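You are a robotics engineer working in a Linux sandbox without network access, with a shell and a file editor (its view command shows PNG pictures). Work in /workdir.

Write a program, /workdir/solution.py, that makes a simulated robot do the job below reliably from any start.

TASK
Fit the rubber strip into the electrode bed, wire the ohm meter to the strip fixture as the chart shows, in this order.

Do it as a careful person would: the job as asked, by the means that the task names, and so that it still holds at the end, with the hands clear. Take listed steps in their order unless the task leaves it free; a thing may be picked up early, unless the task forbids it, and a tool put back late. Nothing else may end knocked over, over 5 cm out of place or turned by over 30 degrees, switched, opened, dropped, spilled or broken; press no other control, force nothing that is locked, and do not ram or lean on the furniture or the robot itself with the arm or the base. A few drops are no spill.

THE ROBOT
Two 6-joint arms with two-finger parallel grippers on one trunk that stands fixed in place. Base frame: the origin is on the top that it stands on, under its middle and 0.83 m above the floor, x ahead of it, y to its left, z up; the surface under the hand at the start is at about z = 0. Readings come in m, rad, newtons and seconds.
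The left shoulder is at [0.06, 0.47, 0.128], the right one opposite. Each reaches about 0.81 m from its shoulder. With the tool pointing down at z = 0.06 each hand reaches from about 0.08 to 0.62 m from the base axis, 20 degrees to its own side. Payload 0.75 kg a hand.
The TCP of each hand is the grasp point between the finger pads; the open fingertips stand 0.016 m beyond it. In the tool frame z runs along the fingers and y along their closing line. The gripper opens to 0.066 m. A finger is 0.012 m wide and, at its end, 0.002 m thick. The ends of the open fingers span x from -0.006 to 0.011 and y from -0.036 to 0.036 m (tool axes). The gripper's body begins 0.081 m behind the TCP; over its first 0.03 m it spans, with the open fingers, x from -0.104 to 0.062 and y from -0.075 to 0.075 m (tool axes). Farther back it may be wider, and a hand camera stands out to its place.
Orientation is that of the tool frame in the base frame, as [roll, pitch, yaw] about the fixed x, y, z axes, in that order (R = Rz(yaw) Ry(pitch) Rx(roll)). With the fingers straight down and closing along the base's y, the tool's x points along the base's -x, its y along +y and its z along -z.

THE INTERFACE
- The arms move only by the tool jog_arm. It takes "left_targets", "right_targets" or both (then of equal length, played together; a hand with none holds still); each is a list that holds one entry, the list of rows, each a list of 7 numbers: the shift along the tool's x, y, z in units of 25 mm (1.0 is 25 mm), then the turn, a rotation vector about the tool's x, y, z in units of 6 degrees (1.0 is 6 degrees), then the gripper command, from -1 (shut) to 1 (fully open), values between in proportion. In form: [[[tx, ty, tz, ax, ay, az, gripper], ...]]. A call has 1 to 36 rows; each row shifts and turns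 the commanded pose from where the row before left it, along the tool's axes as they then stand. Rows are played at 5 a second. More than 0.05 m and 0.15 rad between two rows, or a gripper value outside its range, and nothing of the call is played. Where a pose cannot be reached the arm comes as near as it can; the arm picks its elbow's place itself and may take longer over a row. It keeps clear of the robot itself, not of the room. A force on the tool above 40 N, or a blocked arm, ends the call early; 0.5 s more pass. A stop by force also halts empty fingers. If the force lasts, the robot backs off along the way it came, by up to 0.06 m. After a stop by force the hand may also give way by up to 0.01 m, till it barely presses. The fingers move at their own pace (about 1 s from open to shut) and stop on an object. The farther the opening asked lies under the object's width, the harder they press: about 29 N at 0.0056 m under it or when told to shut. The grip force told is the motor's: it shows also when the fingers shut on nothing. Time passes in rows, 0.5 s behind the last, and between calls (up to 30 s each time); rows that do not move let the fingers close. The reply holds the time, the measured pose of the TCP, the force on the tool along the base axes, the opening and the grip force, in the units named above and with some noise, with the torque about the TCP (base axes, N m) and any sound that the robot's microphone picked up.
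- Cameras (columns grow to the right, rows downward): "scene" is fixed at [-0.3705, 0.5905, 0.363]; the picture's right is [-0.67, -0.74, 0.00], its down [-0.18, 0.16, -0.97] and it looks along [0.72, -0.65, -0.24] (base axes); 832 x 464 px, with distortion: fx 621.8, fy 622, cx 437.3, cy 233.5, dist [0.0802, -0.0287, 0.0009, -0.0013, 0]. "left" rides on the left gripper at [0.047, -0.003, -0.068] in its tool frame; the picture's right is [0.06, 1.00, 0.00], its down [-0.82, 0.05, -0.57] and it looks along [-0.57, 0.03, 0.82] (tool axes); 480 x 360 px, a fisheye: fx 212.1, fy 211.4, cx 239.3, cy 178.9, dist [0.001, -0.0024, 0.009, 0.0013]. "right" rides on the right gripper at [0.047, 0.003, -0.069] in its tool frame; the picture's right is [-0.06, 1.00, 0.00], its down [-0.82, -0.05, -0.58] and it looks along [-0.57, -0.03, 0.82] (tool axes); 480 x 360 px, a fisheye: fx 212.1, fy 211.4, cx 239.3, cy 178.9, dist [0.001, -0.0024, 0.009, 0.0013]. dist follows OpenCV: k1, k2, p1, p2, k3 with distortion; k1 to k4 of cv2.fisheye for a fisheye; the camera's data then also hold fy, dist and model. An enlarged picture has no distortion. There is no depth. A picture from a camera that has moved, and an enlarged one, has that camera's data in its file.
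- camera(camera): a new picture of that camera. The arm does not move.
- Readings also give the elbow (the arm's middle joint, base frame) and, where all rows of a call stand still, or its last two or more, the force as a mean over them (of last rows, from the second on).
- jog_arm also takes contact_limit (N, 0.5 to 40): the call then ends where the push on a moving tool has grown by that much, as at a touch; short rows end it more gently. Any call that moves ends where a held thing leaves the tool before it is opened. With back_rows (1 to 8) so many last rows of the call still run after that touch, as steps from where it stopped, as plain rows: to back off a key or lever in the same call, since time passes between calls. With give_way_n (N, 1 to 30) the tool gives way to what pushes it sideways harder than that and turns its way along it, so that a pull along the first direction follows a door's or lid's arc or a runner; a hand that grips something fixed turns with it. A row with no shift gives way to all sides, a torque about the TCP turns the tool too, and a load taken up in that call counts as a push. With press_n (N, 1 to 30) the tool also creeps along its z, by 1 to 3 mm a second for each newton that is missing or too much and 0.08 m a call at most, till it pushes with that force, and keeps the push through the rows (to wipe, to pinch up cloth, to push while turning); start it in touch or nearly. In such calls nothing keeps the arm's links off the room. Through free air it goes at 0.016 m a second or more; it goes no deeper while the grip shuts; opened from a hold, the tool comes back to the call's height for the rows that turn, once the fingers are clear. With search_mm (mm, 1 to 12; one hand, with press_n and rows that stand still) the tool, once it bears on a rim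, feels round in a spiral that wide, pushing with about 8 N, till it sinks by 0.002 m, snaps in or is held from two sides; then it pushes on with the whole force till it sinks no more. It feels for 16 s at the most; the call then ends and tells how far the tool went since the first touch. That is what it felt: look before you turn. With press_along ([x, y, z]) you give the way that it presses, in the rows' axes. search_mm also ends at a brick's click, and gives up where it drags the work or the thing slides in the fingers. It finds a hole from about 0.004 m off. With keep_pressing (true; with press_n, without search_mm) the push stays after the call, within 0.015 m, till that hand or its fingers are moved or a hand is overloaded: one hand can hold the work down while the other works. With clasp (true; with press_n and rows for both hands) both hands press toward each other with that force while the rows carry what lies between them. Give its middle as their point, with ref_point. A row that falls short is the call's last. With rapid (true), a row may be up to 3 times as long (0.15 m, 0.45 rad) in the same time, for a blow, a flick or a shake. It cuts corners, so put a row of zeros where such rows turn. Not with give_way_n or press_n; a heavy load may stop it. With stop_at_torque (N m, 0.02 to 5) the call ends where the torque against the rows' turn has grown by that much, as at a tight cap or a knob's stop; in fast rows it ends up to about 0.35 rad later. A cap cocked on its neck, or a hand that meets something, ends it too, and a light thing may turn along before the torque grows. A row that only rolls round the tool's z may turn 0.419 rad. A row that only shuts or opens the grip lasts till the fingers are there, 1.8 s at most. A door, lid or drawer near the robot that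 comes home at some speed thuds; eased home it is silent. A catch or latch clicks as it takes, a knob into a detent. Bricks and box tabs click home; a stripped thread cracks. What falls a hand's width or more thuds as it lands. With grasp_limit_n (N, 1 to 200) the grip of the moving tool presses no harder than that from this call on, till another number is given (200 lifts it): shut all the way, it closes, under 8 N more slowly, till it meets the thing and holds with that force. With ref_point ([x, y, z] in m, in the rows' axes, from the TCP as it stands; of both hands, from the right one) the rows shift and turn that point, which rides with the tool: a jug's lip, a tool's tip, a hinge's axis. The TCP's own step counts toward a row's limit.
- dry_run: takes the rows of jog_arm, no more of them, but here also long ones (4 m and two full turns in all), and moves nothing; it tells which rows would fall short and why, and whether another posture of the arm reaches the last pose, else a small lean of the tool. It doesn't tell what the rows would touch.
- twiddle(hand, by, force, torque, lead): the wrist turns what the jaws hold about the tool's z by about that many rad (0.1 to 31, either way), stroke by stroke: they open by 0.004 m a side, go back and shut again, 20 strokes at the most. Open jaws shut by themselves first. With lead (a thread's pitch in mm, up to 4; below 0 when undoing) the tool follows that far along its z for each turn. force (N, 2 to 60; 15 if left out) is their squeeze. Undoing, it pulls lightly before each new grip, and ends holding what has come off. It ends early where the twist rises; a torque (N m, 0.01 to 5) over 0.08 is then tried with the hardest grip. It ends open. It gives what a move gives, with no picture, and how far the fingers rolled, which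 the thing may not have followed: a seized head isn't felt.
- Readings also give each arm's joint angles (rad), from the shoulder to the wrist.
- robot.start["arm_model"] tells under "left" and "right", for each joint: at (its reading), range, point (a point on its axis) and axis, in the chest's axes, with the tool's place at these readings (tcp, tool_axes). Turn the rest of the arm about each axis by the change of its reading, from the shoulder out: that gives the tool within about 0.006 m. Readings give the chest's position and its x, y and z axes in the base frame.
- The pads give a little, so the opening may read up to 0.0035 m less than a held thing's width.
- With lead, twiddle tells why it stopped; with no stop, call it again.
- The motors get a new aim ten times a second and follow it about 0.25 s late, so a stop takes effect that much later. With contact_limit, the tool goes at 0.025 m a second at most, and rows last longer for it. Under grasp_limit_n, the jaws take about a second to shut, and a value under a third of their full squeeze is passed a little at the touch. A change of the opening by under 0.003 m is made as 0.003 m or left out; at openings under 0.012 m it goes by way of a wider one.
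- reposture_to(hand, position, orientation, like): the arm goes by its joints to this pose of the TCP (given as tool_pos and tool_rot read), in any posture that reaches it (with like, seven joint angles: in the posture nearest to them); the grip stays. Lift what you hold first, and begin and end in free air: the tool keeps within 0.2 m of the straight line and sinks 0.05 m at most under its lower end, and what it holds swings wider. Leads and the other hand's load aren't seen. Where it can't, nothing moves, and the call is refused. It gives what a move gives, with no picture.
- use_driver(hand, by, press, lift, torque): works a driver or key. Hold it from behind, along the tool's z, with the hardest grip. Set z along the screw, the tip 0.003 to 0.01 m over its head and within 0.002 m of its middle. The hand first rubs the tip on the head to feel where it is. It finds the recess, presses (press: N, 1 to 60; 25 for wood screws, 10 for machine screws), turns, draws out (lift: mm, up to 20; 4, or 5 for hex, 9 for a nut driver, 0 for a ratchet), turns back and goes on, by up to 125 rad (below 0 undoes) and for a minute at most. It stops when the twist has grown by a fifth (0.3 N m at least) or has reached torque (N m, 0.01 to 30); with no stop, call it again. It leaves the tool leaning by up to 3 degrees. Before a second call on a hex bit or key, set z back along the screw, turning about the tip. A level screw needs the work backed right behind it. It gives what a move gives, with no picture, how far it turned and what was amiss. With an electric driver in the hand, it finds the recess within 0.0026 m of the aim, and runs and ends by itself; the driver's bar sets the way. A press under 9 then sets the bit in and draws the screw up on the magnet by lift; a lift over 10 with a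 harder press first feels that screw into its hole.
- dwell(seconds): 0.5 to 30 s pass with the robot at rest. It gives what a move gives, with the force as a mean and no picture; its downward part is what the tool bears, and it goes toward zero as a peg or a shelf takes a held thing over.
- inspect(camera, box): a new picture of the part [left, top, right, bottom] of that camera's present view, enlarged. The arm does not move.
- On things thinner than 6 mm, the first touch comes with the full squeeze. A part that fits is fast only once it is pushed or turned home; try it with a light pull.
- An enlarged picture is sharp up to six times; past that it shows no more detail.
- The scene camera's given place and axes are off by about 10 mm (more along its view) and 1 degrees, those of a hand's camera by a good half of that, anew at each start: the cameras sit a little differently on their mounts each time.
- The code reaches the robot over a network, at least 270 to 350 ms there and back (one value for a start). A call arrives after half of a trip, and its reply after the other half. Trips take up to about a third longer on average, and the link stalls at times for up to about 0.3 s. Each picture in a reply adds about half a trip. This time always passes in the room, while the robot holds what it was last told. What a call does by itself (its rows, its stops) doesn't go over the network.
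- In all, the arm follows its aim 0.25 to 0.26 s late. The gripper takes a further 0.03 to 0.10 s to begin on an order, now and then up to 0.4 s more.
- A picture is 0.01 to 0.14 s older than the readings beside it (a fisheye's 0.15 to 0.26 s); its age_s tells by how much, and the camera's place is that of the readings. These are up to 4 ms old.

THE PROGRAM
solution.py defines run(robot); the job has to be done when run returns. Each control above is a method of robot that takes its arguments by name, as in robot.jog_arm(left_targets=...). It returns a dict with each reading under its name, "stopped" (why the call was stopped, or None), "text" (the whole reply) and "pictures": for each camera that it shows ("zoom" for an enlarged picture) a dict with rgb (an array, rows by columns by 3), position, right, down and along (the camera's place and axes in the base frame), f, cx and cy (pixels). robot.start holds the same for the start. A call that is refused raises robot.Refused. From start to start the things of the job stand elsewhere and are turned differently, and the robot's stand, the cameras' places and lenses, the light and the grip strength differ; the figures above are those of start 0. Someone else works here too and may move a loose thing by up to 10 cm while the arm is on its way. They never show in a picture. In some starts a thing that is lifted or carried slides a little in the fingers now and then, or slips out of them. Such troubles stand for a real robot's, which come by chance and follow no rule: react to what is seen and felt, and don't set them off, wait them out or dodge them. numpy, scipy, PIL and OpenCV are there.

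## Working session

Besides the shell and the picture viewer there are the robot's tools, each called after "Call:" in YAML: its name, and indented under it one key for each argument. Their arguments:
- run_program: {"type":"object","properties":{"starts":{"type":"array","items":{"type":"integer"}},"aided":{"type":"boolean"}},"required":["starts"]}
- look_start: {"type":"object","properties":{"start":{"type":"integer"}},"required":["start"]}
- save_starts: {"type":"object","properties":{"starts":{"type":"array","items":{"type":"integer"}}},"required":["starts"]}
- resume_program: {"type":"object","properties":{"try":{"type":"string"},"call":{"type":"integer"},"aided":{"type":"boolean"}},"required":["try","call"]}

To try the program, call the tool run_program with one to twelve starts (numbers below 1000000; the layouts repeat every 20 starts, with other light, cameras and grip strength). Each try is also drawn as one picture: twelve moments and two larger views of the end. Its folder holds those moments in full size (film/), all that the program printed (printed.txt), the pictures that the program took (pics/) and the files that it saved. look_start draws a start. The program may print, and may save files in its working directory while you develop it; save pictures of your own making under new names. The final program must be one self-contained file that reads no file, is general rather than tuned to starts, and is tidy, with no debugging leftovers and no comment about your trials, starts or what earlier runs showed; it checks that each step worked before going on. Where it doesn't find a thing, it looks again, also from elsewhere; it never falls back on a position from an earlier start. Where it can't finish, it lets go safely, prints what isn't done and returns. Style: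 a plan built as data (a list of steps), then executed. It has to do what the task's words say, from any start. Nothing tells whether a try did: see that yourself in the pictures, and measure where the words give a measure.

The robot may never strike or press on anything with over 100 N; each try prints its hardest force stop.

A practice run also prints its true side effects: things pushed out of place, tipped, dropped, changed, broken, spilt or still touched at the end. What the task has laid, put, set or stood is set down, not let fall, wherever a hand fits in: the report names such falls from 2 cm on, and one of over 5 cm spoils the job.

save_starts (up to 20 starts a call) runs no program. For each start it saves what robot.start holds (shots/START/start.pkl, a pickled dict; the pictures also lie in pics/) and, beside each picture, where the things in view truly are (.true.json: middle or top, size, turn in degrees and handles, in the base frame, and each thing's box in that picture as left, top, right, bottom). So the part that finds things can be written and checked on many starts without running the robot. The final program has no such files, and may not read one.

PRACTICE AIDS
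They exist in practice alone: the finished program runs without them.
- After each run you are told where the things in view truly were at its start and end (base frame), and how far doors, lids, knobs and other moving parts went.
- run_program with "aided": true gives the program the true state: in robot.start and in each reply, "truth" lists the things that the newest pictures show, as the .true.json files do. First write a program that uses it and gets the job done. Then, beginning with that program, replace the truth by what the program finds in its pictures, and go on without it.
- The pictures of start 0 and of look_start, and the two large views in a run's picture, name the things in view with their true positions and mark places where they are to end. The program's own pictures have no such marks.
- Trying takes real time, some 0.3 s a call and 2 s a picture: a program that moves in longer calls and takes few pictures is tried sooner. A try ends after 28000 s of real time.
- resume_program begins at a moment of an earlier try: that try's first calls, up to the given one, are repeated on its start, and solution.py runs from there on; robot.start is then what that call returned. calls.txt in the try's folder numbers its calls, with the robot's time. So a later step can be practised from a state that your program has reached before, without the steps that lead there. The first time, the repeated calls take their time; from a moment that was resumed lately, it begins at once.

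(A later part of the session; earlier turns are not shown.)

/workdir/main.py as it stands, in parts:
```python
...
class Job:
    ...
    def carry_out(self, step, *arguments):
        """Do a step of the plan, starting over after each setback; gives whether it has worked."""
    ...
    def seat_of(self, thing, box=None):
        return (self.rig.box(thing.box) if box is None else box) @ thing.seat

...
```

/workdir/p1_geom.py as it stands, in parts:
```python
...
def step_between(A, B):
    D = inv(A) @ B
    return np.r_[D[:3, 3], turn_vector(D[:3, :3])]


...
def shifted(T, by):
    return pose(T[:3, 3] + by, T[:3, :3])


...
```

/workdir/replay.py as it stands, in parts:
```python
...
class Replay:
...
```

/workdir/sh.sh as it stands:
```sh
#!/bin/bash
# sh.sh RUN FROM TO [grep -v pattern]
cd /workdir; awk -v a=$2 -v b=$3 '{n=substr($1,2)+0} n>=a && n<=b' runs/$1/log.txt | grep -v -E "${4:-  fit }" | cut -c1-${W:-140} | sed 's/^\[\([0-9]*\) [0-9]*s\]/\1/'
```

View /workdir/v/a1.png

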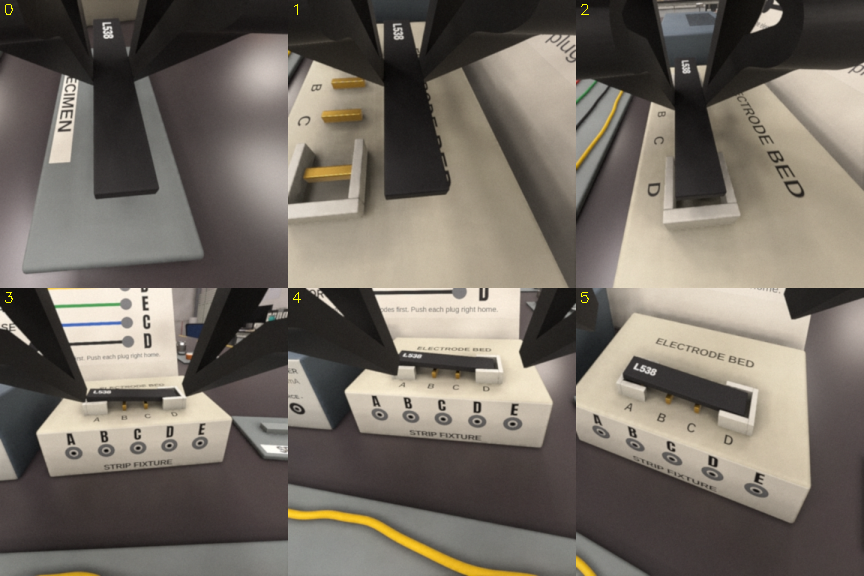

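```bash
cd /workdir; cat relog.py; cat dbg.py | head -120
```

```text
"""relog.py RUN : replay a recorded run under dbg to make log.txt and fits/ in its folder"""
import sys, os; sys.path.insert(0,'/workdir')
import dbg, dev
from replay import Replay, End
run=sys.argv[1]; robot=Replay(run); os.chdir('/workdir/runs/'+run)
def init(s,r): s._r=r; s.start=r.start; s.Refused=r.Refused; s.f=open('/dev/null','wb')
dev.Rec.__init__=init
try: dbg.whole(robot)
except End: pass
"""practice wrapper: logs every call and draws every fit"""
import sys, pickle, os, time, cv2, numpy as np
sys.path.insert(0,'/workdir')
import main as M
from dev import Rec
np.set_printoptions(precision=2,suppress=True,linewidth=200)
LOG=None; NF=[0]; CLOCK=[0,0]
def log(*a):
    global LOG
    if LOG is None: LOG=open('log.txt','w')
    print(f'[{CLOCK[1]} {CLOCK[0]:.0f}s]',*a,file=LOG,flush=True)
def overlay(pic,shape,T,text='',sc=1):
    im=pic.rgb[...,::-1].astype(np.uint8); im=cv2.resize(im,None,fx=sc,fy=sc,interpolation=cv2.INTER_CUBIC)
    E=M.edges_in_view(pic,shape,T)
    for u in pic.project(M.apply(T,E[:,:3])): cv2.circle(im,tuple(int(v) for v in ((u+.5)*sc-.5)*16),14,(255,0,255),-1,cv2.LINE_AA,4)
    im=im[::-1,::-1].copy(); cv2.putText(im,text,(25,14),0,.45,(0,255,0),1); return im
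_fit=M.fit_shape
def fit_shape(pic,tone,shape,expected,cov,*a,**k):
    f=_fit(pic,tone,shape,expected,cov,*a,**k); NF[0]+=1
    os.makedirs('fits',exist_ok=True); name=shape.__qualname__.split('.')[0]; d=M.step_between(expected,f.T)
    cv2.imwrite(f'fits/{NF[0]:03d}_{name}.jpg',overlay(pic,shape,f.T,f'{NF[0]} c{CLOCK[1]} {f.share:.2f} {f.count}'))
    open('fits/index.txt','w' if NF[0]==1 else 'a').write(f'{NF[0]:03d}_{name}.jpg {CLOCK[1]} {f.share:.2f} {f.count}\n')
    if not os.path.exists('/workdir/quiet'): log(f'  fit {NF[0]} {name} share {f.share:.2f} n {f.count} d',d[:3]*1000,d[3:]/M.DEG,'sd',np.sqrt(np.diag(f.cov))[:3]*1000,np.sqrt(np.diag(f.cov))[3:]/M.DEG)
    return f
class Rec2(Rec):
    def __getattr__(s,n):
        fn=Rec.__getattr__(s,n)
        def call(**k):
            r=fn(**k); CLOCK[1]+=1; CLOCK[0]=r.get('clock',CLOCK[0]); s.last=r
            if 'truth' in r: s.truth=r['truth']
            extra=[l for l in r['text'].split('\n') if n not in('camera','inspect') and not l.startswith(('clock','left_','right_','chest','left joints','right joints'))]
            extra=[l for l in extra if not l.startswith(('stops so far','heard: snap'))]
            if r.get('stopped') and 'blocked' in r['stopped']: pass
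            elif extra or r.get('stopped'): log('  !',n,extra)
            return r
        return call
def hook(robot):
    M.fit_shape=fit_shape; r=Rec2(robot); r.truth=robot.start.get('truth'); return r
def keep(job,name,**more):
    rig=job.rig; saved=dict(rig.__dict__)
    rig.__dict__={k:v for k,v in saved.items() if k!='robot' and not callable(v)}
    pickle.dump(({k:v for k,v in job.__dict__.items() if not callable(v)},more,CLOCK[1]),open(name+'.pkl','wb'))
    rig.__dict__=saved
    log('checkpoint',name,CLOCK[1]); print('checkpoint',name,CLOCK[1])
def restore(robot,path):
    d,more,n=pickle.load(open(path,'rb')); job=M.Job.__new__(M.Job); job.__dict__.update(d); job.rig.robot=robot; CLOCK[1]=n
    return job,more
SHOTS=[]
def shot(rig,arm,tag,pts=None,**more):
    pic=rig.look(arm,pts); os.makedirs('sh',exist_ok=True)
    pickle.dump(dict(pic=pic,mount=arm.mount,opening=arm.opening,truth=rig.robot.truth,**more),open(f'sh/{CLOCK[1]:03d}_{tag}.pkl','wb'))
    cv2.imwrite(f'sh/{CLOCK[1]:03d}_{tag}.jpg',pic.rgb[::-1,::-1,::-1].astype(np.uint8))
    return pic
def tr(robot,n): return [(t.get('centre',t.get('top')),t['yaw'],t.get('tilt')) for t in (robot.truth or []) if n in t['name']]
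def trace(job):
    import builtins
    M.print=lambda *a: (log('PRINT',*a),builtins.print(*a))
    def wrap(name,after=None,before=True):
        f=getattr(job,name)
        def g(*a,**k):
            if before: log('>',name,*[getattr(x,'name',getattr(x,'side',x)) for y in a for x in (y if isinstance(y,(list,dict,set)) else [y]) if not isinstance(x,np.ndarray)])
            r=f(*a,**k)
            if after: after(r,*a)
            return r
        setattr(job,name,g)
    for n in 'search grasp aim_strip nest_strip advance_lead aim_plugs release review find_boxes rest_for'.split():
        if hasattr(job,n): wrap(n)
    F6=lambda v:' '.join('%5.1f'%x for x in np.r_[v[:3]*1000,v[3:]/M.DEG])
    P=M.Push; stroke=P.stroke; init=P.__init__; jab=P.jab
    def pinit(s,rig,plug,socket,*a):
        init(s,rig,plug,socket,*a); s.s0=socket; log('> push' if s.way>0 else '> pull',plug.name,F6(step_between(socket,plug.carried@M.pose(M.X*M.PIN))),'J3 %.2f'%plug.arm.joints[2],'roll %.0f'%(M.turn_vector(plug.seat[:3,:3])[0]/M.DEG))
    def pstroke(s,stages):
        stroke(s,stages); r=s.rig.robot.last; s.F=stages[0][1]
        log('  F %4.1f goal %4.1f'%stages[1][::-1] if stages[0][0]<25 else '  JAB %4.1f F %4.1f'%stages[0],F6(step_between(s.s0,s.plug.carried@M.pose(M.X*M.PIN))),s.arm.force,r.get('heard') or '',(r['stopped'] or '')[28:60])
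    def pjab(s,*a):
        d=s.depth; jab(s,*a); log('  END',s.plug.name,getattr(s,'tag','jab'),'fast',s.plug.fast,'F',getattr(s,'F',0),'depth %.1f'%s.depth,'from %.1f'%d)
    P.__init__,P.stroke,P.jab=pinit,pstroke,pjab
    wrap('review',lambda r,*a: log('  boxes',*[f'{n} {b[:2]*1000} {b[3]/M.DEG:.1f}' for n,b in job.rig.boxes.items()]),False)
    for t in job.things:
        def review(pic,seat,t=t,f=t.review):
            was=t.fast; f(pic,seat); v=step_between(seat,t.place) if t.place is not None else np.full(6,np.nan)
            near=[x for x in (job.rig.robot.truth or []) if (t.colour+' plug' if t is not job.strip else 'rubber strip')==x['name'] and 'centre' in x and np.linalg.norm(np.array(x['centre'])-seat[:3,3])<.04]
            log('  home?',t.name,'fast',was,'->',t.home,F6(v),[x['centre'] for x in near])
            os.makedirs('rev',exist_ok=True); fn=f'rev/{CLOCK[1]:03d}.pkl'
            if not os.path.exists(fn):
                q=M.copy(pic); q.rgb=None; pickle.dump((q,job.rig.robot.truth),open(fn,'wb'))
            with open(fn,'ab') as o: pickle.dump((t.name,t.colour,seat,was),o)
        t.review=review
    ru=job.rig.run_up
    def run_up(goals,*a):
        ru(goals,*a); log('  run_up',*[f'{arm.side} {(arm.tool-g[2])[:3,3]*1000} F {arm.force}' for arm,g in goals.items()])
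    job.rig.run_up=run_up
from main import step_between
def whole(robot):
    import traceback
    robot=hook(robot); init=M.Job.__init__
    def traced(job,r): init(job,r); trace(job)
    M.Job.__init__=traced
    try: M.run(robot)
    except Exception: log(traceback.format_exc()); print('CRASH',traceback.format_exc()[-300:])
```

```bash
cd /workdir; cat p6_arm.py
```

```text
# ---------------------------------------------------------------- arms

JOINTS = [0, 1, 3, 4, 5, 6]  # the readings' third joint is fixed
FULL_OPENING = 0.066


class Chain:
    """An arm's kinematics as its motors know it."""

    def __init__(self, start, side):
        model, chest = start["arm_model"][side], np.array(start["chest position"])
        self.zero = np.array(model["at"])[JOINTS]
        self.low, self.high = np.array(model["range"])[JOINTS].T
        self.points = np.array(model["point"])[JOINTS] + chest
        self.axes = unit(np.array(model["axis"])[JOINTS])
        self.tool = pose(model["tcp"] + chest, squared(np.array(model["tool_axes"]).T))

    def forward(self, joints):
        """The tool's pose, and its Jacobian in the base's axes."""
        T, points, axes = np.eye(4), [], []
        for point, axis, angle in zip(self.points, self.axes, joints - self.zero):
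            points.append(apply(T, point))
            axes.append(T[:3, :3] @ axis)
            R = turn(axis * angle)
            T = T @ pose(point - R @ point, R)
        T = T @ self.tool
        return T, np.c_[np.cross(axes, T[:3, 3] - points), axes].T

    def solve(self, goal, joints):
        for _ in range(60):
            T, jacobian = self.forward(joints)
            miss = np.r_[goal[:3, 3] - T[:3, 3], turn_vector(goal[:3, :3] @ T[:3, :3].T)]
            if np.abs(miss).max() < 1e-5:
                return joints
            step = np.linalg.solve(jacobian.T @ jacobian + 1e-6 * np.eye(6), jacobian.T @ miss)
            joints = joints + step * min(1.0, 0.3 / np.abs(step).max())
        raise Trouble("a pose is out of reach")


def read_pose(reply, side):
    return pose(reply[side + "_tool_pos"], Rotation.from_euler("xyz", reply[side + "_tool_rot"]).as_matrix())


class Arm:
    """One arm. Its poses are true ones: `errors` holds what its readings are off by."""

    # joint offsets, shift of the arm's foot, shift and turn of the camera on its mount
    ERRORS = np.r_[np.array([1, 0.6, 1, 4, 4, 5]) * DEG, [5 * MM] * 3, [2 * MM] * 3, [0.5 * DEG] * 3]
    LAG = np.array([2.0, 12.0, 5.5, 5.0, 4.0, 2.0]) * 1e-3  # friction holds each joint this far behind its aim
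    STIFFNESS = np.array([67.0, 230.0, 270.0, 75.0, 190.0, 7.5])  # N m per rad

    def __init__(self, start, side):
        self.side, self.sign = side, 1 if side == "left" else -1
        self.chain = Chain(start, side)
        self.lens = Picture(start["pictures"][side])
        self.read_mount = inv(read_pose(start, side)) @ self.lens.read_eye
        self.mount, self.table = self.read_mount, None
        self.errors = np.zeros(len(self.ERRORS))
        self.note(start)
        self.home, self.aim, self.grip = self.joints, read_pose(start, side), 1.0
        self.slack = np.zeros(6)  # the aim that would leave each joint just where it is, less its reading

    def note(self, reply):
        joints = np.array(reply[self.side + "_joint angles"])[JOINTS]
        T, jacobian = self.chain.forward(joints)
        self.joints = joints + np.linalg.pinv(jacobian[:3]) @ (reply[self.side + "_tool_pos"] - T[:3, 3])
        self.opening = reply[self.side + "_opening"]
        self.force = np.array(reply[self.side + "_contact_force"])

    def eye_at(self, joints, errors):
        flange = shifted(self.chain.forward(joints + errors[:6])[0], errors[6:9])
        return flange @ self.mount @ step_pose(errors[9:])

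    def tool_at(self, joints):
        return self.eye_at(joints, self.errors) @ inv(self.mount)

    @property
    def tool(self):
        return self.tool_at(self.joints)

    def joints_for(self, tool, seed):
        flange = tool @ self.mount @ inv(step_pose(self.errors[9:])) @ inv(self.mount)
        return self.chain.solve(shifted(flange, -self.errors[6:9]), seed + self.errors[:6]) - self.errors[:6]

    def set_opening(self, opening):
        self.grip = float(np.clip(2 * opening / FULL_OPENING - 1, -1, 1))

    def posture(self, tool):
        """The joints for a pose, with the wrist's roll within half a turn."""
        joints = self.joints_for(tool, self.home)
        return np.r_[joints[:5], wrap(joints[5])]

    def reaches(self, tool):
        """Whether the arm gets to this pose, and somewhat above and beyond it."""
        beyond = shifted(tool, 0.025 * unit((tool[:3, 3] - self.chain.points[0]) * [1, 1, 0]) + 0.04 * Z)
        try:
            joints, _ = self.posture(tool), self.posture(beyond)
        except Trouble:
            return False
        return min((joints - self.chain.low).min(), (self.chain.high - joints).min()) > 2 * DEG

    def rows_for(self, start, goal, pace):
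        swing = np.linalg.norm(step_between(start, goal)[3:])
        if swing > 1.0:
            swing = max(swing, np.abs(self.posture(goal) - self.posture(start)).max())
        return int(max(np.linalg.norm(goal[:3, 3] - start[:3, 3]) / pace, swing / min(0.11, 6 * pace))) + 1

    def route(self, goals, counts):
        """The joints, row by row, along straight lines through these poses. Wide turns go the wrist's way round."""
        path, T = [self.joints], self.tool
        for goal, count in zip(goals, counts):
            swing, first = turn_vector(T[:3, :3].T @ goal[:3, :3]), path[-1]
            wide = np.linalg.norm(swing) > 2.0
            last = self.posture(goal) if wide else None
            for share in np.arange(1, count + 1) / count:
                axes = self.tool_at(first + share * (last - first))[:3, :3] if wide else T[:3, :3] @ turn(share * swing)
                path.append(self.joints_for(pose(T[:3, 3] + share * (goal - T)[:3, 3], axes), path[-1]))
            T = goal

    def aims_for(self, path):
        """What to ask of the motors so that, in spite of friction, the joints follow a path."""
        aims, lead = [], np.zeros(6)
        for before, joints in zip(path, path[1:]):
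            moving = np.abs(joints - before) > 4e-4
            lead = np.where(moving, np.sign(joints - before), lead)
            aims.append(joints + self.slack + lead * self.LAG)
        return aims

    def run_up(self, start, near, end):
        """Aims that draw back to one pose and pass through the next two with every joint sliding one way.

        Friction then errs in the same way each time. Also gives the joints that are meant at the end.
        """
        start, near, end = (self.joints_for(T, self.joints) for T in (start, near, end))
        way = np.sign(end - start)
        start = near - way * np.maximum(np.abs(near - start), 0.004)
        lead = self.slack + way * self.LAG
        back = self.slack - way * self.LAG
        forth = [*np.linspace(start, near, 4), *np.linspace(near, end, 3)[1:], end]
        return [start + back] * 2 + [joints + lead for joints in forth], end

    def strain(self, point, force):
        """How far each joint's aim has to lead for the hand to press with this force at that point."""
        _, jacobian = self.chain.forward(self.joints + self.errors[:6])
        return jacobian.T @ np.r_[force, np.cross(point - self.tool[:3, 3], force)] / self.STIFFNESS

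    def rows_to(self, aims, rapid=False):
        rows = []
        for joints in np.clip(aims, self.chain.low + 0.5 * DEG, self.chain.high - 0.5 * DEG):
            step = step_between(self.aim, self.chain.forward(joints)[0])
            length = max(np.linalg.norm(step[:3]) / 0.048, np.linalg.norm(step[3:]) / 0.145)
            count = int(length / (3 if rapid else 1)) + 1
            start = self.aim
            for k in range(1, count + 1):
                part = step_between(self.aim, start @ step_pose(step * k / count))
                rows.append([*map(float, part[:3] / 0.025), *map(float, part[3:] / (6 * DEG)), self.grip])
                self.aim = self.aim @ step_pose(part)
        return rows

    def still_rows(self, count):
        return [[0.0] * 6 + [self.grip]] * count

    def learn_slack(self, path):
        """Update the slack from where a free move along this path came to rest."""
        behind = self.chain.solve(self.aim, self.joints) - self.joints
        moved, last = self.joints - path[0], path[-1] - path[max(0, len(path) - 3)]
        sliding = (np.abs(moved) > 1.5e-3) & (np.abs(last) > 4e-4)
        gain = np.clip(0.4 + np.abs(path[-1] - path[0]).max() * 3, 0.4, 1.0)
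        slid, stuck = behind - np.sign(last) * self.LAG, np.clip(self.slack, behind - self.LAG, behind + self.LAG)
        self.slack = self.slack + np.where(sliding, gain * (slid - self.slack), 0.7 * (stuck - self.slack))

    def veil(self):
        """For each finger, three planes through the camera that bound its outline."""
        planes = []
        for side in (1, -1):
            outline = apply(inv(self.mount), finger_outline(self.opening, side))
            normals = unit(np.cross(outline[:-1], outline[1:]))
            within = outline[[0, 3]].mean(0)
            planes.append(-normals * np.sign(normals @ within)[:, None])
        return planes


class Rig:
    """Both arms, their cameras, and what is known of the arms' errors and of the boxes' places."""

    VIEW_NOISE = spread(0.7, 0.25)  # what the error model leaves unexplained in a camera's pose

    def __init__(self, robot):
        self.robot = robot
        self.left, self.right = self.arms = [Arm(robot.start, side) for side in ("left", "right")]
        self.boxes = {"fixture": np.zeros(4), "meter": np.zeros(4)}  # x, y, z, yaw
        self.snaps = 0  # how often a plug has been heard to snap in
        box_spread = [0, 0, 0.3 * MM, 0]
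        self.cov = np.diag(np.r_[Arm.ERRORS, Arm.ERRORS, box_spread, box_spread] ** 2)

    # ---- moving

    def note(self, reply):
        for arm in self.arms:
            arm.note(reply)
        self.snaps += "snap" in str(reply.get("heard"))
        return reply

    def play(self, rows, may_stop=False, **options):
        """Play rows, given per arm, in as few calls as they fit in."""
        length = max(map(len, rows.values()))
        rows = {arm: own + arm.still_rows(length - len(own)) for arm, own in rows.items()}
        for first in range(0, length, 36):
            targets = {arm.side + "_targets": [own[first:first + 36]] for arm, own in rows.items()}
            reply = self.note(self.robot.jog_arm(**targets, **options))
            if reply["stopped"]:
                for arm in self.arms:
                    arm.aim = read_pose(reply, arm.side)
                if may_stop:
                    return
                raise Trouble(reply["stopped"])
            if "out of reach" in reply["text"]:
                self.note(self.robot.dwell(seconds=0.5))
                for arm in rows:
                    arm.aim = arm.chain.forward(arm.joints + arm.slack)[0]
                raise Trouble("a move has fallen short")

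    def move(self, goals, pace=0.03, rest=2):
        """Move arms in step, each through as many poses; pace is the longest way in a row."""
        counts = np.max([[arm.rows_for(*leg, pace) for leg in zip([arm.tool, *poses], poses)]
                         for arm, poses in goals.items()], 0)
        paths = {arm: arm.route(poses, counts) for arm, poses in goals.items()}
        self.play({arm: arm.rows_to(arm.aims_for(path)) + arm.still_rows(rest) for arm, path in paths.items()})
        for arm, path in paths.items():
            arm.learn_slack(path)

    def run_up(self, goals, learn=0.0):
        """Each arm runs up through its three poses; learn is the share of the miss that goes into its slack."""
        plans = {arm: arm.run_up(*poses) for arm, poses in goals.items()}
        self.play({arm: arm.rows_to(aims) for arm, (aims, _) in plans.items()})
        for arm, (_, end) in plans.items():
            arm.slack = arm.slack + learn * (end - arm.joints)

    def ease(self, arms):
        """Let these arms stop pushing."""
        self.play({arm: arm.rows_to([arm.joints + arm.slack]) + arm.still_rows(1) for arm in arms})

    def set_jaws(self, openings):
        for arm, opening in openings.items():
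            arm.set_opening(opening)
        self.play({arm: arm.still_rows(4) for arm in openings})

    # ---- looking

    def look(self, arm, points=None, margin=8):
        """A picture from this hand; enlarged on these points if any are given."""
        if points is None:
            data = self.robot.camera(camera=arm.side)["pictures"][arm.side]
        else:
            uv = arm.lens.project(apply(inv(arm.tool @ arm.mount), points))
            size = np.array([arm.lens.width, arm.lens.height])
            half = np.clip(np.ptp(uv, axis=0).max() / 2 + margin, 40, 150)
            middle = np.clip((uv.min(0) + uv.max(0)) / 2, half, size - half)
            box = [int(v) for v in np.r_[middle - half, middle + half]]
            data = self.robot.inspect(camera=arm.side, box=box)["pictures"]["zoom"]
        picture = Picture(data)
        picture.joints = arm.chain.solve(picture.read_eye @ inv(arm.read_mount), arm.joints)
        picture.eye = arm.eye_at(picture.joints, arm.errors)
        picture.veil, picture.table = arm.veil(), arm.table
        return picture

    def box(self, name):
        return level(self.boxes[name][:3], self.boxes[name][3])

    def expect_box(self, arm, picture, name):
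        """Where a box should lie in the camera's frame, and how that depends on all that is estimated."""
        def seen(errors, box):
            return inv(arm.eye_at(picture.joints, errors)) @ level(box[:3], box[3])
        count, box = len(Arm.ERRORS), self.boxes[name]
        T, jacobian = seen(arm.errors, box), np.zeros((6, len(self.cov)))
        for k, nudge in enumerate(1e-5 * np.eye(count)):
            jacobian[:, self.arms.index(arm) * count + k] = step_between(T, seen(arm.errors + nudge, box)) / 1e-5
        for k, nudge in enumerate(1e-5 * np.eye(4)):
            column = 2 * count + 4 * list(self.boxes).index(name) + k
            jacobian[:, column] = step_between(T, seen(arm.errors, box + nudge)) / 1e-5
        return T, jacobian, jacobian @ self.cov @ jacobian.T + self.VIEW_NOISE

    def correct(self, picture, arm, step, jacobian, cov, remaining):
        """A Kalman update from a fit that moved an expected pose by step and left that covariance."""
        gain = self.cov @ jacobian.T @ np.linalg.inv(cov)
        change = gain @ step
        self.cov = self.cov - gain @ (cov - remaining) @ gain.T
        count = len(Arm.ERRORS)
        for k, each in enumerate(self.arms):
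            each.errors = each.errors + change[k * count:(k + 1) * count]
        for k, name in enumerate(self.boxes):
            self.boxes[name] = self.boxes[name] + change[2 * count + 4 * k:][:4]
        picture.eye = arm.eye_at(picture.joints, arm.errors)

    def doubt(self, name, shift_mm, turn_deg):
        """Allow for a box having moved."""
        first = 2 * len(Arm.ERRORS) + 4 * list(self.boxes).index(name)
        self.cov[first:first + 4, first:first + 4] += np.diag([shift_mm * MM, shift_mm * MM, 0, turn_deg * DEG]) ** 2

    def first_sight(self, arm, picture, name, T):
        """Take in a box that was found, at T in the camera's frame, with nothing to go by."""
        found = picture.eye @ T
        self.boxes[name] = np.r_[found[:2, 3], 0, yaw_of(found)]
        self.doubt(name, 100, 20)
        expected, jacobian, cov = self.expect_box(arm, picture, name)
        remaining = np.linalg.inv(np.linalg.inv(cov) + np.linalg.inv(spread(2, 1)))
        step = remaining @ np.linalg.solve(spread(2, 1), step_between(expected, T))
        self.correct(picture, arm, step, jacobian, cov, remaining)

    def sight(self, arm, picture, name, shape=None, least_share=0.5):
        """Fit a known box in a picture and learn from it; gives its pose as this picture shows it, or None."""
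        expected, jacobian, cov = self.expect_box(arm, picture, name)
        fit = fit_shape(picture, whiteness(picture.rgb), shape or box_shape(name), expected, cov)
        if fit.share < least_share or fit.count < 25:
            return None
        self.correct(picture, arm, step_between(expected, fit.T), jacobian, cov, fit.cov)
        return picture.eye @ fit.T

    def find_fingers(self, arm):
        """Measure where the camera sits relative to the fingers."""
        outline = np.vstack([finger_outline(arm.opening, side) for side in (1, -1)])
        picture = self.look(arm, apply(arm.tool, outline), margin=22)
        picture.veil = []
        fit = fit_shape(picture, picture.rgb.mean(-1), fingers_shape(arm.opening), inv(arm.read_mount),
                        spread(5, 0.6))
        if fit.share > 0.75:
            arm.mount = inv(fit.T)
        return fit.share > 0.75
```

```bash
cd /workdir; cat replay.py; cat > t_nest.py <<'E'
import sys; sys.path.insert(0,'/workdir')
import numpy as np, main as M
from replay import Replay, End
np.set_printoptions(precision=1,suppress=True,linewidth=200)
run=sys.argv[1]; robot=Replay(run); job=M.Job(robot); out=[]
F6=lambda v:' '.join('%5.1f'%x for x in np.r_[v[:3]*1000,v[3:]/M.DEG])
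ns=job.nest_strip
def nest(seat):
    play=job.rig.play; s=job.strip
    out.append('held '+F6(M.step_between(s.carried, s.arm.tool))[:18]+' seatdiff '+F6(M.step_between(job.seat_of(s),seat)))
    def p(*a,**k):
        play(*a,**k); out.append('   '+F6(M.step_between(M.shifted(seat,M.Z*.0025),s.carried))+f' F {seat[:3,:3].T@s.arm.force}')
    job.rig.play=p
    try: ns(seat)
    finally: del job.rig.play
job.nest_strip=nest
rv=job.strip.review
def review(pic,seat):
    rv(pic,seat); print(run,'review',F6(M.step_between(seat,job.strip.place)),job.strip.home); print('\n'.join(out)); sys.exit()
job.strip.review=review
for name,*step in M.PLAN: job.carry_out(*step)
E
ls -d runs/036_* | xargs -n1 basename | timeout 550 xargs -P2 -n1 python3 t_nest.py
```

```text
"""replay a recorded run offline (replies in recorded order), stop when `until(job,n)` or calls run out"""
import numpy as np, cv2, pickle, main as M
from dev import calls
np.set_printoptions(precision=2,suppress=True,linewidth=200)
class End(BaseException): pass
class Replay:
    class Refused(Exception): pass
    def __init__(s,run,upto=None):
        s.c=calls(run); s.start=s.c[0][2]; s.n=0; s.upto=upto or len(s.c)-1; s.truth=s.start.get('truth')
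    def __getattr__(s,name):
        def call(**k):
            if s.n>=s.upto: raise End()
            n,kk,r=s.c[s.n+1]
            if n!=name: print('replay diverged at',s.n+1,n,name); raise End()
            s.n+=1; s.truth=r.get('truth',s.truth); return r
        return call
def replay(run,upto=None,patch=None):
    robot=Replay(run,upto); job=M.Job(robot)
    if patch: patch(job)
    try:
        for _,step,*a in M.PLAN: step(job,*a)
    except (End,M.Trouble) as e: pass
    return job,robot
def checkpoints(run,method,which,tag=None):
    """pickle the job just before the k-th calls of a method -> ck/<run>_<method><k>.pkl"""
    import os; os.makedirs('ck',exist_ok=True); count=[0]
    robot=Replay(run); job=M.Job(robot); f=getattr(job,method)
    def g(*a):
        k=count[0]; count[0]+=1
        if k in which:
            rig=job.rig; r=rig.robot; rig.robot=None
            pickle.dump(({n:v for n,v in job.__dict__.items() if not callable(v)},dict(args=a),robot.n),open(f'ck/{run}_{method}{k}.pkl','wb')); rig.robot=r
            print(f'ck/{run}_{method}{k}.pkl call',robot.n,[getattr(x,'name',x) for y in a for x in (y if isinstance(y,(list,dict,set)) else [y])],flush=True)
            if k==max(which): raise End()
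        return f(*a)
    setattr(job,method,g)
    try:
        for _,step,*a in M.PLAN: step(job,*a)
    except (End,M.Trouble): pass
036_start701 review  -0.0  -0.2  -0.6   1.1  -0.2  -0.0 True
held  -0.6  -0.0  10.8  seatdiff  -0.1   0.1   0.1  -0.1  -0.0  -0.0
     4.4   1.7  13.8  11.1  -5.2   0.4 F [ 0.8 -0.7  2.4]
    -0.1  -0.5  -1.5   0.0   0.2  -0.0 F [-0.8  0.4  8.9]
     2.0   2.8  -1.0   0.3   0.1  -0.0 F [ 0.9 -5.2 -2.7]
     2.1   2.3  -1.6   0.0   0.1   0.1 F [ 4.  -0.9  5.7]
036_start700 review  -0.0  -0.2  -0.5   1.3  -0.0   0.0 True
held   0.4  -0.1  11.6  seatdiff   0.1   0.5  -0.9  -0.3  -0.0  -0.0
     5.1   1.8  14.9  10.7  -5.0   0.8 F [ 0.8 -1.   2.7]
     3.9   3.2  12.1  11.1  -4.9   0.4 F [ 2.  -1.8  1.3]
     2.8   2.6  13.9  11.1  -4.9   0.4 F [ 1.2 -2.6  2.4]
    -1.4  -2.7   0.4  -0.3  -0.1   0.3 F [ 1.4 -2.1  9.7]
     0.6   0.4   0.7  -0.4   0.1   0.4 F [-6.2 -1.5 -1.6]
     0.6   0.1   0.6  -0.1  -0.3   0.1 F [ 1.  -1.7  5.6]
036_start703 review   0.0  -0.3  -0.7   1.4   0.0   0.0 True
held  -0.9  -0.1  10.7  seatdiff   0.0   0.2  -0.3  -0.2  -0.0  -0.0
     4.1   1.8  16.3  11.0  -5.3   0.7 F [ 0.8 -0.8  2.5]
     3.6   3.0  14.2  11.1  -5.0   0.3 F [ 1.1 -1.4  4.7]
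    -1.3  -1.9   0.8  -0.4   0.1   0.2 F [ 1.  -1.4 11. ]
     0.8   0.9   1.1  -0.3  -0.1   0.2 F [-5.  -2.   0.2]
     1.1   0.8   1.1  -0.0  -0.3   0.3 F [ 2.7 -1.5  8.5]
036_start704 review  -0.0  -0.2  -0.6   1.5  -0.0   0.0 True
held  -1.5   0.1  12.1  seatdiff   0.2   0.4  -0.5  -0.3   0.0  -0.1
     3.6   1.9  15.4  11.0  -5.0   0.3 F [-1.5  0.8  1.4]
     3.7   2.4  14.2  10.9  -5.2   0.3 F [ 0.1 -1.3  1.7]
    -1.7  -1.8  -0.5  -0.1   0.2   0.0 F [-1.   0.6  6.3]
     0.9   1.5   0.1   0.0  -0.1  -0.1 F [ 2.7 -8.4 -2.2]
     0.5   1.3  -0.1  -0.0  -0.1   0.0 F [-2.1  3.4  2.5]
036_start709 review  -0.0  -0.3   0.1   1.5  -0.0   0.0 True
held   0.8   0.2  11.6  seatdiff   0.1  -0.0   0.1   0.0   0.0  -0.1
     3.5   3.7  15.4  10.9  -5.3   0.4 F [ 1.  -1.1  1.8]
     2.1   2.5  14.6  11.2  -5.3   0.5 F [ 0.6 -1.8  1.9]
    -1.3  -1.2  -1.5  -0.0   0.5  -0.2 F [-2.6  1.6  8.8]
     0.5   0.0  -0.9  -0.2   0.1   0.0 F [ 2.1 -9.5  1.3]
     0.4   0.2  -1.0  -0.1  -0.2  -0.1 F [ 4.8 -3.9  5.4]
036_start707 review  -0.0  -0.2  -0.6   1.0  -0.1  -0.0 True
held  -1.5   0.1  12.2  seatdiff  -0.1   0.4  -0.8  -0.3  -0.1  -0.0
     2.8   2.0  14.6  10.9  -4.9   1.0 F [0.5 0.2 1.4]
    -0.6  -2.2  -0.9  -0.4  -0.1  -0.1 F [ 2.7 -2.7  5.7]
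     1.6   0.2  -0.4  -0.3  -0.2   0.1 F [  3.2 -11.4  -4. ]
     1.3   0.1  -1.0  -0.3  -0.5   0.2 F [1.3 0.7 5.8]
036_start711 review  -0.0  -0.6   3.5   1.8  -3.8  -0.2 False
held   0.4   0.2  10.4  seatdiff   0.2   0.3  -0.4  -0.2  -0.0  -0.1
     4.2   1.3  14.9  10.7  -5.0   0.7 F [0.3 0.1 2.5]
     0.7  -2.0   3.4  -0.5  -0.5   0.2 F [-3.6  0.2 11. ]
     1.1  -1.7   3.4  -0.4  -0.5  -0.1 F [ 0.3 -6.6  8.3]
     1.4  -1.4   3.4  -0.4  -0.9  -0.1 F [-3.3  1.1  9.5]
036_start713 review   0.0  -0.1  -0.6   0.9  -0.0   0.0 True
held  -0.4   0.0  12.0  seatdiff   0.1   0.5  -0.6  -0.3  -0.0  -0.1
     3.7   2.5  15.9  10.7  -5.1   0.2 F [ 1.3 -0.9  3.1]
     3.2   2.4  13.8  10.9  -5.1   0.2 F [ 0.6 -1.7  3.8]
    -1.2  -1.8   1.4  -0.5  -0.2   0.2 F [ 0.1 -1.8 12.8]
    -0.1   1.4   1.3  -0.2  -0.0   0.2 F [-5.6 -2.4  1. ]
     0.8   1.4   1.3  -0.0  -0.4   0.2 F [-5.2  3.4 10.8]
036_start714 review   0.0  -0.3  -0.2   1.3   0.1  -0.0 True
held  -0.2   0.0  10.8  seatdiff   0.1   0.4  -0.6  -0.2  -0.0  -0.1
     3.9   2.2  17.4  10.8  -5.3   0.6 F [ 1.3 -0.5  3. ]
     3.0   3.2  13.1  11.4  -4.8   0.4 F [-0.5  1.2  1.5]
     0.3  -1.8   1.5  -0.2  -0.3   0.0 F [-0.5 -0.4  7.4]
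     1.3   0.7   1.2  -0.1  -0.2  -0.3 F [-4.1 -1.8  4. ]
     1.7   0.1   0.3   0.1  -0.6   0.0 F [ 0.  -1.1  9.3]
036_start715 review  -0.0  -0.2  -0.3   1.3  -0.0  -0.0 True
held  -0.3   0.2  13.5  seatdiff   0.2   0.3  -0.5  -0.2  -0.0  -0.1
     4.0   3.0  16.9  10.8  -5.1   0.4 F [ 0.7 -0.2  3. ]
     3.5   2.2  15.2  11.0  -5.4   0.4 F [1.1 0.2 2. ]
    -2.1  -2.2  -0.4  -0.1  -0.0  -0.2 F [-4.   1.5  5.3]
     0.1   0.9  -0.1  -0.2   0.2  -0.2 F [-8.   1.  -0.2]
     0.2  -0.1  -0.4  -0.1  -0.1   0.1 F [-0.6 -0.1  2.3]
036_start716 review  -0.0  -0.3  -0.1   1.3  -0.1  -0.0 True
held   0.8  -0.4  11.7  seatdiff  -0.0   0.1   0.3  -0.0   0.0  -0.0
     3.2   1.6  15.0  11.0  -5.2   0.5 F [0.2 0.7 1.9]
    -0.8  -1.6  -1.7   0.2   0.4  -0.0 F [-1.3  1.   8.5]
     1.3   1.0  -1.3   0.3   0.1  -0.4 F [ 1.1 -7.7 -2.1]
    -0.0   0.0  -1.4   0.3   0.1  -0.1 F [ 4.8 -3.9  0.2]
036_start719 review   0.0  -0.2  -0.5   1.0  -0.0   0.0 True
held  -0.8  -0.1  10.9  seatdiff  -0.0   0.4  -0.4  -0.2  -0.1  -0.1
     2.6   0.5  18.1  10.9  -5.4  -0.0 F [ 0.7 -0.6  1.7]
     2.6   1.2  14.9  11.3  -5.3   0.2 F [-4.8  2.1 -0.6]
    -0.4  -1.4   0.9  -0.3  -0.1  -0.1 F [ 2.7 -2.1 12.2]
     1.4   1.7   1.3   0.1  -0.4   0.2 F [-3.7 -3.8  1.1]
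     1.4   1.5   0.9  -0.0  -0.3   0.2 F [1.5 1.2 6.3]
```

```bash
cd /workdir; awk '$2>=52 && $2<=70' runs/036_start711/fits/index.txt | column -c 200 | head -40; W=170 ./sh.sh 036_start711 119 420 | grep -v run_up | head -60; cat p4_things.py
```

```text
119 PRINT Setback: the strip isn't in the fingers
121 > find_boxes
124 > search strip
133 > grasp strip
133 PRINT Setback: there is no room to take the strip
134 > search strip
178 > grasp strip
187 PRINT Setback: the strip isn't in the fingers
189 > search strip
207 > grasp strip
207 PRINT Setback: there is no room to take the strip
208 > find_boxes
211 > search strip
256 > grasp strip
266 > aim_strip
270 > nest_strip
275 > release strip
278 > review right
280   home? strip fast False -> True   0.0  -0.3  -0.4   1.7  -0.1  -0.0 []
280   boxes fixture [291.31 -61.06] -0.3 meter [292.16 157.75] 0.0
311 > advance_lead black plug for the meter black plug for the fixture
311 > grasp black plug for the meter black plug for the fixture
320 > aim_plugs black plug for the meter black plug for the fixture
328 > push black plug for the meter  -2.8  -0.7   0.1  -0.3  -0.0  -0.3 J3 1.84 roll 0
329   F  0.0 goal  3.0   2.2  -0.5  -0.6  -0.4   0.2   0.2 [-3.1  7.2  1.2]  
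330   F  3.0 goal  4.5   5.5   0.5   0.0   0.1   0.1   0.4 [-4.8  6.2  0.5]  
331   JAB 33.0 F 14.0  20.2  -0.4  -0.3  -0.1   0.4   0.4 [-4.8 -0.4 -1.7] snap 
332   END black plug for the meter jab fast True F 14 depth 20.2 from 5.5
332 > push black plug for the fixture  -1.3   1.1  -0.0   0.1   0.0   0.3 J3 1.84 roll 0
333   F  0.0 goal  3.0   2.1   0.1  -0.5   0.1   0.0  -0.2 [-2.6 -6.1  0.5]  
334   F  3.0 goal  4.5   2.2   0.2  -0.6   0.3   0.3  -0.4 [-6.3 -6.8  4.4]  
335   F  6.0 goal  4.5   6.3   0.1  -0.1  -0.1   0.0   0.4 [-6.4 -2.3 -0.3]  
336   JAB 33.0 F 14.0  19.0   0.1  -0.1   0.0   0.2  -0.1 [-4.9 -2.5  0.3] snap 
337   END black plug for the fixture jab fast True F 14 depth 18.9 from 6.3
337 > release black plug for the meter black plug for the fixture
340 > review left right
342   home? black plug for the meter fast True -> True   0.2   0.0   0.0   0.0   0.0   0.0 []
343   home? strip fast False -> True  -0.0  -0.3  -0.4   1.7  -0.1   0.0 []
343   home? black plug for the fixture fast True -> True   0.8   0.0   0.0   0.0   0.0   0.0 []
343   boxes fixture [292.61 -61.49] -0.1 meter [293.87 157.74] 0.7
343 > advance_lead green plug for the meter green plug for the fixture
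343 > grasp green plug for the meter green plug for the fixture
355 > aim_plugs green plug for the meter green plug for the fixture
364 > push green plug for the meter  -2.3  -0.5   0.5  -0.2  -0.1   0.1 J3 2.09 roll 0
365   F  0.0 goal  3.0   3.6   0.3  -0.1  -0.1  -0.1  -0.0 [-1.7  3.7  1.2]  
366   JAB 33.0 F 14.0  19.4   0.5  -0.8   0.1   0.4   0.4 [-6.4  4.   2.2] snap 
367   END green plug for the meter jab fast True F 14 depth 19.3 from 3.6
367 > push green plug for the fixture  -2.4   1.6   0.3   0.3   0.0   0.1 J3 1.96 roll 0
368   F  0.0 goal  3.0   3.0   0.1  -0.1   0.1   0.1   0.2 [-3.  -4.6  1.5]  
369   F  3.0 goal  4.5   5.9   0.3   0.1   0.4   0.2  -0.7 [-4.2 -1.5 -0.1]  
370   JAB 33.0 F 14.0  19.1   0.2  -0.4  -0.1   0.3  -0.4 [-7.4 -2.9 10.7] snap 
371   END green plug for the fixture jab fast True F 14 depth 19.0 from 5.9
371 > release green plug for the meter green plug for the fixture
374 > review left right
376   home? green plug for the meter fast True -> True   0.4   0.0   0.0   0.0   0.0   0.0 []
376   home? black plug for the meter fast True -> True   0.1   0.0   0.0   0.0   0.0   0.0 []
377   home? strip fast False -> True   0.0  -0.3  -0.3   1.6   0.1   0.0 []
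377   home? green plug for the fixture fast True -> True   0.5   0.0   0.0   0.0   0.0   0.0 []
377   home? black plug for the fixture fast True -> True   0.6   0.0   0.0   0.0   0.0   0.0 []
377   boxes fixture [293.85 -62.22] 0.1 meter [294.73 157.66] 0.8
# ---------------------------------------------------------------- loose things

def solid_outline(parts, eye, spacing, hiders=()):
    """Edge samples round convex parts, each a cloud of corners, as seen from eye; the tone falls outward."""
    ahead = unit(parts[0].mean(0) - eye)
    across = unit(np.cross(ahead, Y if abs(ahead[1]) < 0.7 else X))
    axes = np.array([across, np.cross(ahead, across), ahead])

    def flat(points):
        seen = (points - eye) @ axes.T
        return (1000 * seen[:, :2] / seen[:, 2:]).astype(np.float32)

    hulls = [part[cv2.convexHull(flat(part), returnPoints=False)[:, 0]] for part in [*parts, *hiders]]
    rows = []
    for hull in hulls[:len(parts)]:
        loop = np.vstack([hull, hull[:1]])
        way = np.r_[0, np.cumsum(np.linalg.norm(np.diff(flat(loop), axis=0), axis=1))]
        at = np.arange(0, way[-1], 1000 * spacing / np.linalg.norm(hull.mean(0) - eye))
        k = np.searchsorted(way, at, side="right") - 1
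        points = loop[k] + ((at - way[k]) / (way[k + 1] - way[k]))[:, None] * (loop[k + 1] - loop[k])
        tangent = unit(loop[k + 1] - loop[k])
        out = unit(np.cross(tangent, points - eye))
        out *= np.sign((out * (points - hull.mean(0))).sum(1))[:, None]
        others = [flat(other) for other in hulls if other is not hull]
        free = [all(cv2.pointPolygonTest(other, (float(u), float(v)), True) < -3 for other in others)
                for u, v in flat(points)]
        rows.append(np.c_[points, tangent, out, -np.ones(len(k))][free])
    return np.vstack(rows)


def corners(low, high, rounding=0.0):
    signs = np.array(list(product((-1, 1), repeat=3)))
    ball = unit(np.array([v for v in product(range(3), repeat=3) if max(v) == 2], float))
    middle, half = np.add(low, high) / 2, np.subtract(high, low) / 2
    return np.unique((middle + signs[:, None] * (half - rounding + rounding * ball)).reshape(-1, 3), axis=0)


def cone(*ends):
    return np.vstack([ring(X * x, radius, 0, 24)[:, :3] for x, radius in ends])


# A plug's frame lies at the root of its pin; x points along the pin.
PIN = 18 * MM
CORD_LENGTH = 0.42
PLUG_BODY = corners([-30, -6, -6], [0, 6, 6], 2) * MM
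PLUG_RELIEF = cone((-30, 4.5), (-40, 3)) * MM
PLUG_CORD = cone((-40, 2.5), (-60, 3.5)) * MM
PLUG_PIN = cone((0, 2.5), (18, 2.5)) * MM
SOCKET_RIM = cone((-3, 10), (0, 10)) * MM

# For each colour of lead: its hue in degrees, and the mix of red, green and blue that sets it off from grey.
COLOURS = {"red": (0, [1, -0.5, -0.5]), "yellow": (47, [0.5, 0.5, -1]), "green": (135, [-0.5, 1, -0.5]),
           "blue": (220, [-0.5, -0.5, 1]), "black": (None, [-0.5, -0.5, -0.5])}

# A template is a list of (x from, x to, |y| from, |y| to, weight), in mm: the weighted means that make its score.
PLUG_TEMPLATE = [(-27, -3, 3, 5.5, 0.8), (-48, -30, 0, 2, 0.2), (-30, 0, 11, 15, -0.5), (6, 16, 0, 8, -0.6),
                 (-52, -43, 5, 11, -0.4)]
STRIP_TEMPLATE = [(-47, 47, 0, 8, 1.0), (-50, 50, 15, 21, -0.7), (-63, -55, 0, 10, -0.3), (55, 63, 0, 10, -0.3)]

# The strip's frame lies in its middle; x runs along it.
STRIP = corners([-50, -10, -3], [50, 10, 3]) * MM
BRACKETS = [corners([30, -15, -11], [55, 15, 6]) * [end * MM, MM, MM] for end in (1, -1)]


def strip_shape(eye, width):
    return solid_outline([STRIP * [1, width / np.ptp(STRIP[:, 1]), 1]], eye, 1.5 * MM)


def plug_shape(eye, swell):
    return solid_outline([PLUG_BODY * [1, swell, swell], PLUG_RELIEF], eye, 0.7 * MM, [PLUG_CORD])


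def tone_of(picture, colour):
    return picture.rgb @ np.float32(COLOURS[colour][1])


def table_colour(picture):
    """The table is the darkest part of what a picture shows at its level."""
    flat, seen = picture.flatten(pose(X * 0.4), (0.6, 0.8), 4 * MM)
    brightness = flat[seen].mean(1)
    return np.median(flat[seen][brightness < np.percentile(brightness, 25)], 0)


def redness(rgb):
    return (rgb[..., 0] - rgb[..., 1]) / (rgb.mean(-1) + 1)


def versions_of(picture, colour):
    """The picture itself. Black things may be no darker than the table: for them also one with its tint lightened."""
    if colour != "black":
        return [picture]
    gain = np.interp(redness(blur(picture.rgb, 1.0)) - redness(picture.table), [-0.055, -0.025], [1, 1.6])
    lighter = copy(picture)
    lighter.rgb = np.minimum(picture.rgb * np.float32(gain)[..., None], 255)
    return [picture, lighter]


def darkness(rgb, table):
    return np.clip((1.7 - rgb.mean(-1) / table.mean()) / 0.4, 0, 1)


def likeness(rgb, colour, grain, table):
    """How much each pixel of a flattened picture looks like this colour, from 0 to 1."""
    hue, saturation, value = cv2.split(cv2.cvtColor(rgb, cv2.COLOR_RGB2HSV))
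    if colour == "black":
        around = cv2.medianBlur(value.astype(np.uint8), 2 * int(0.03 / grain) + 1) + 1.0
        grey = np.clip((0.5 - saturation) / 0.15, 0, 1)
        return np.clip((1 - value / around) / 0.4, 0, 1) * grey * darkness(rgb, table)
    off = np.abs((hue - COLOURS[colour][0] + 180) % 360 - 180)
    return np.clip((24 - off) / 8, 0, 1) * np.clip((saturation - 0.3) / 0.2, 0, 1) * (value > 30)


def find_flat(picture, colour, template, middle, size, least, grain=1.5 * MM):
    """Things of this colour and outline that lie level round a place: (score, pose), the best first."""
    flat, seen = picture.flatten(pose(middle), size, grain)
    like = np.where(seen, likeness(flat, colour, grain, picture.table), 0.25).astype(np.float32)
    half = int(np.abs(np.array(template)[:, :4]).max() * MM / grain) + 3
    u, v = np.meshgrid(*[np.arange(-half, half + 1) * grain / MM] * 2)
    yaws, scores = np.arange(0, 360, 6) * DEG, []
    for yaw in yaws:
        x, y = u * np.cos(yaw) + v * np.sin(yaw), np.abs(v * np.cos(yaw) - u * np.sin(yaw))
        zones = [np.clip(np.min([x - x0, x1 - x, y - y0 if y0 else y1 - y, y1 - y], 0) + 0.5, 0, 1)
                 for x0, x1, y0, y1, _ in template]
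        kernel = sum(zone * row[4] / zone.sum() for zone, row in zip(zones, template))
        scores.append(cv2.filter2D(like, -1, kernel.astype(np.float32), borderType=cv2.BORDER_CONSTANT))
    best, which, found = np.max(scores, 0), np.argmax(scores, 0), []
    while best.max() > least and len(found) < 4:
        _, score, _, peak = cv2.minMaxLoc(best)
        place = np.r_[(peak - np.array(best.shape[::-1]) // 2) * grain, 0] + middle
        found.append((score, level(place, yaws[which[peak[::-1]]])))
        cv2.circle(best, peak, int(0.02 / grain), 0, -1)
    return found

bash: column: command not found
```

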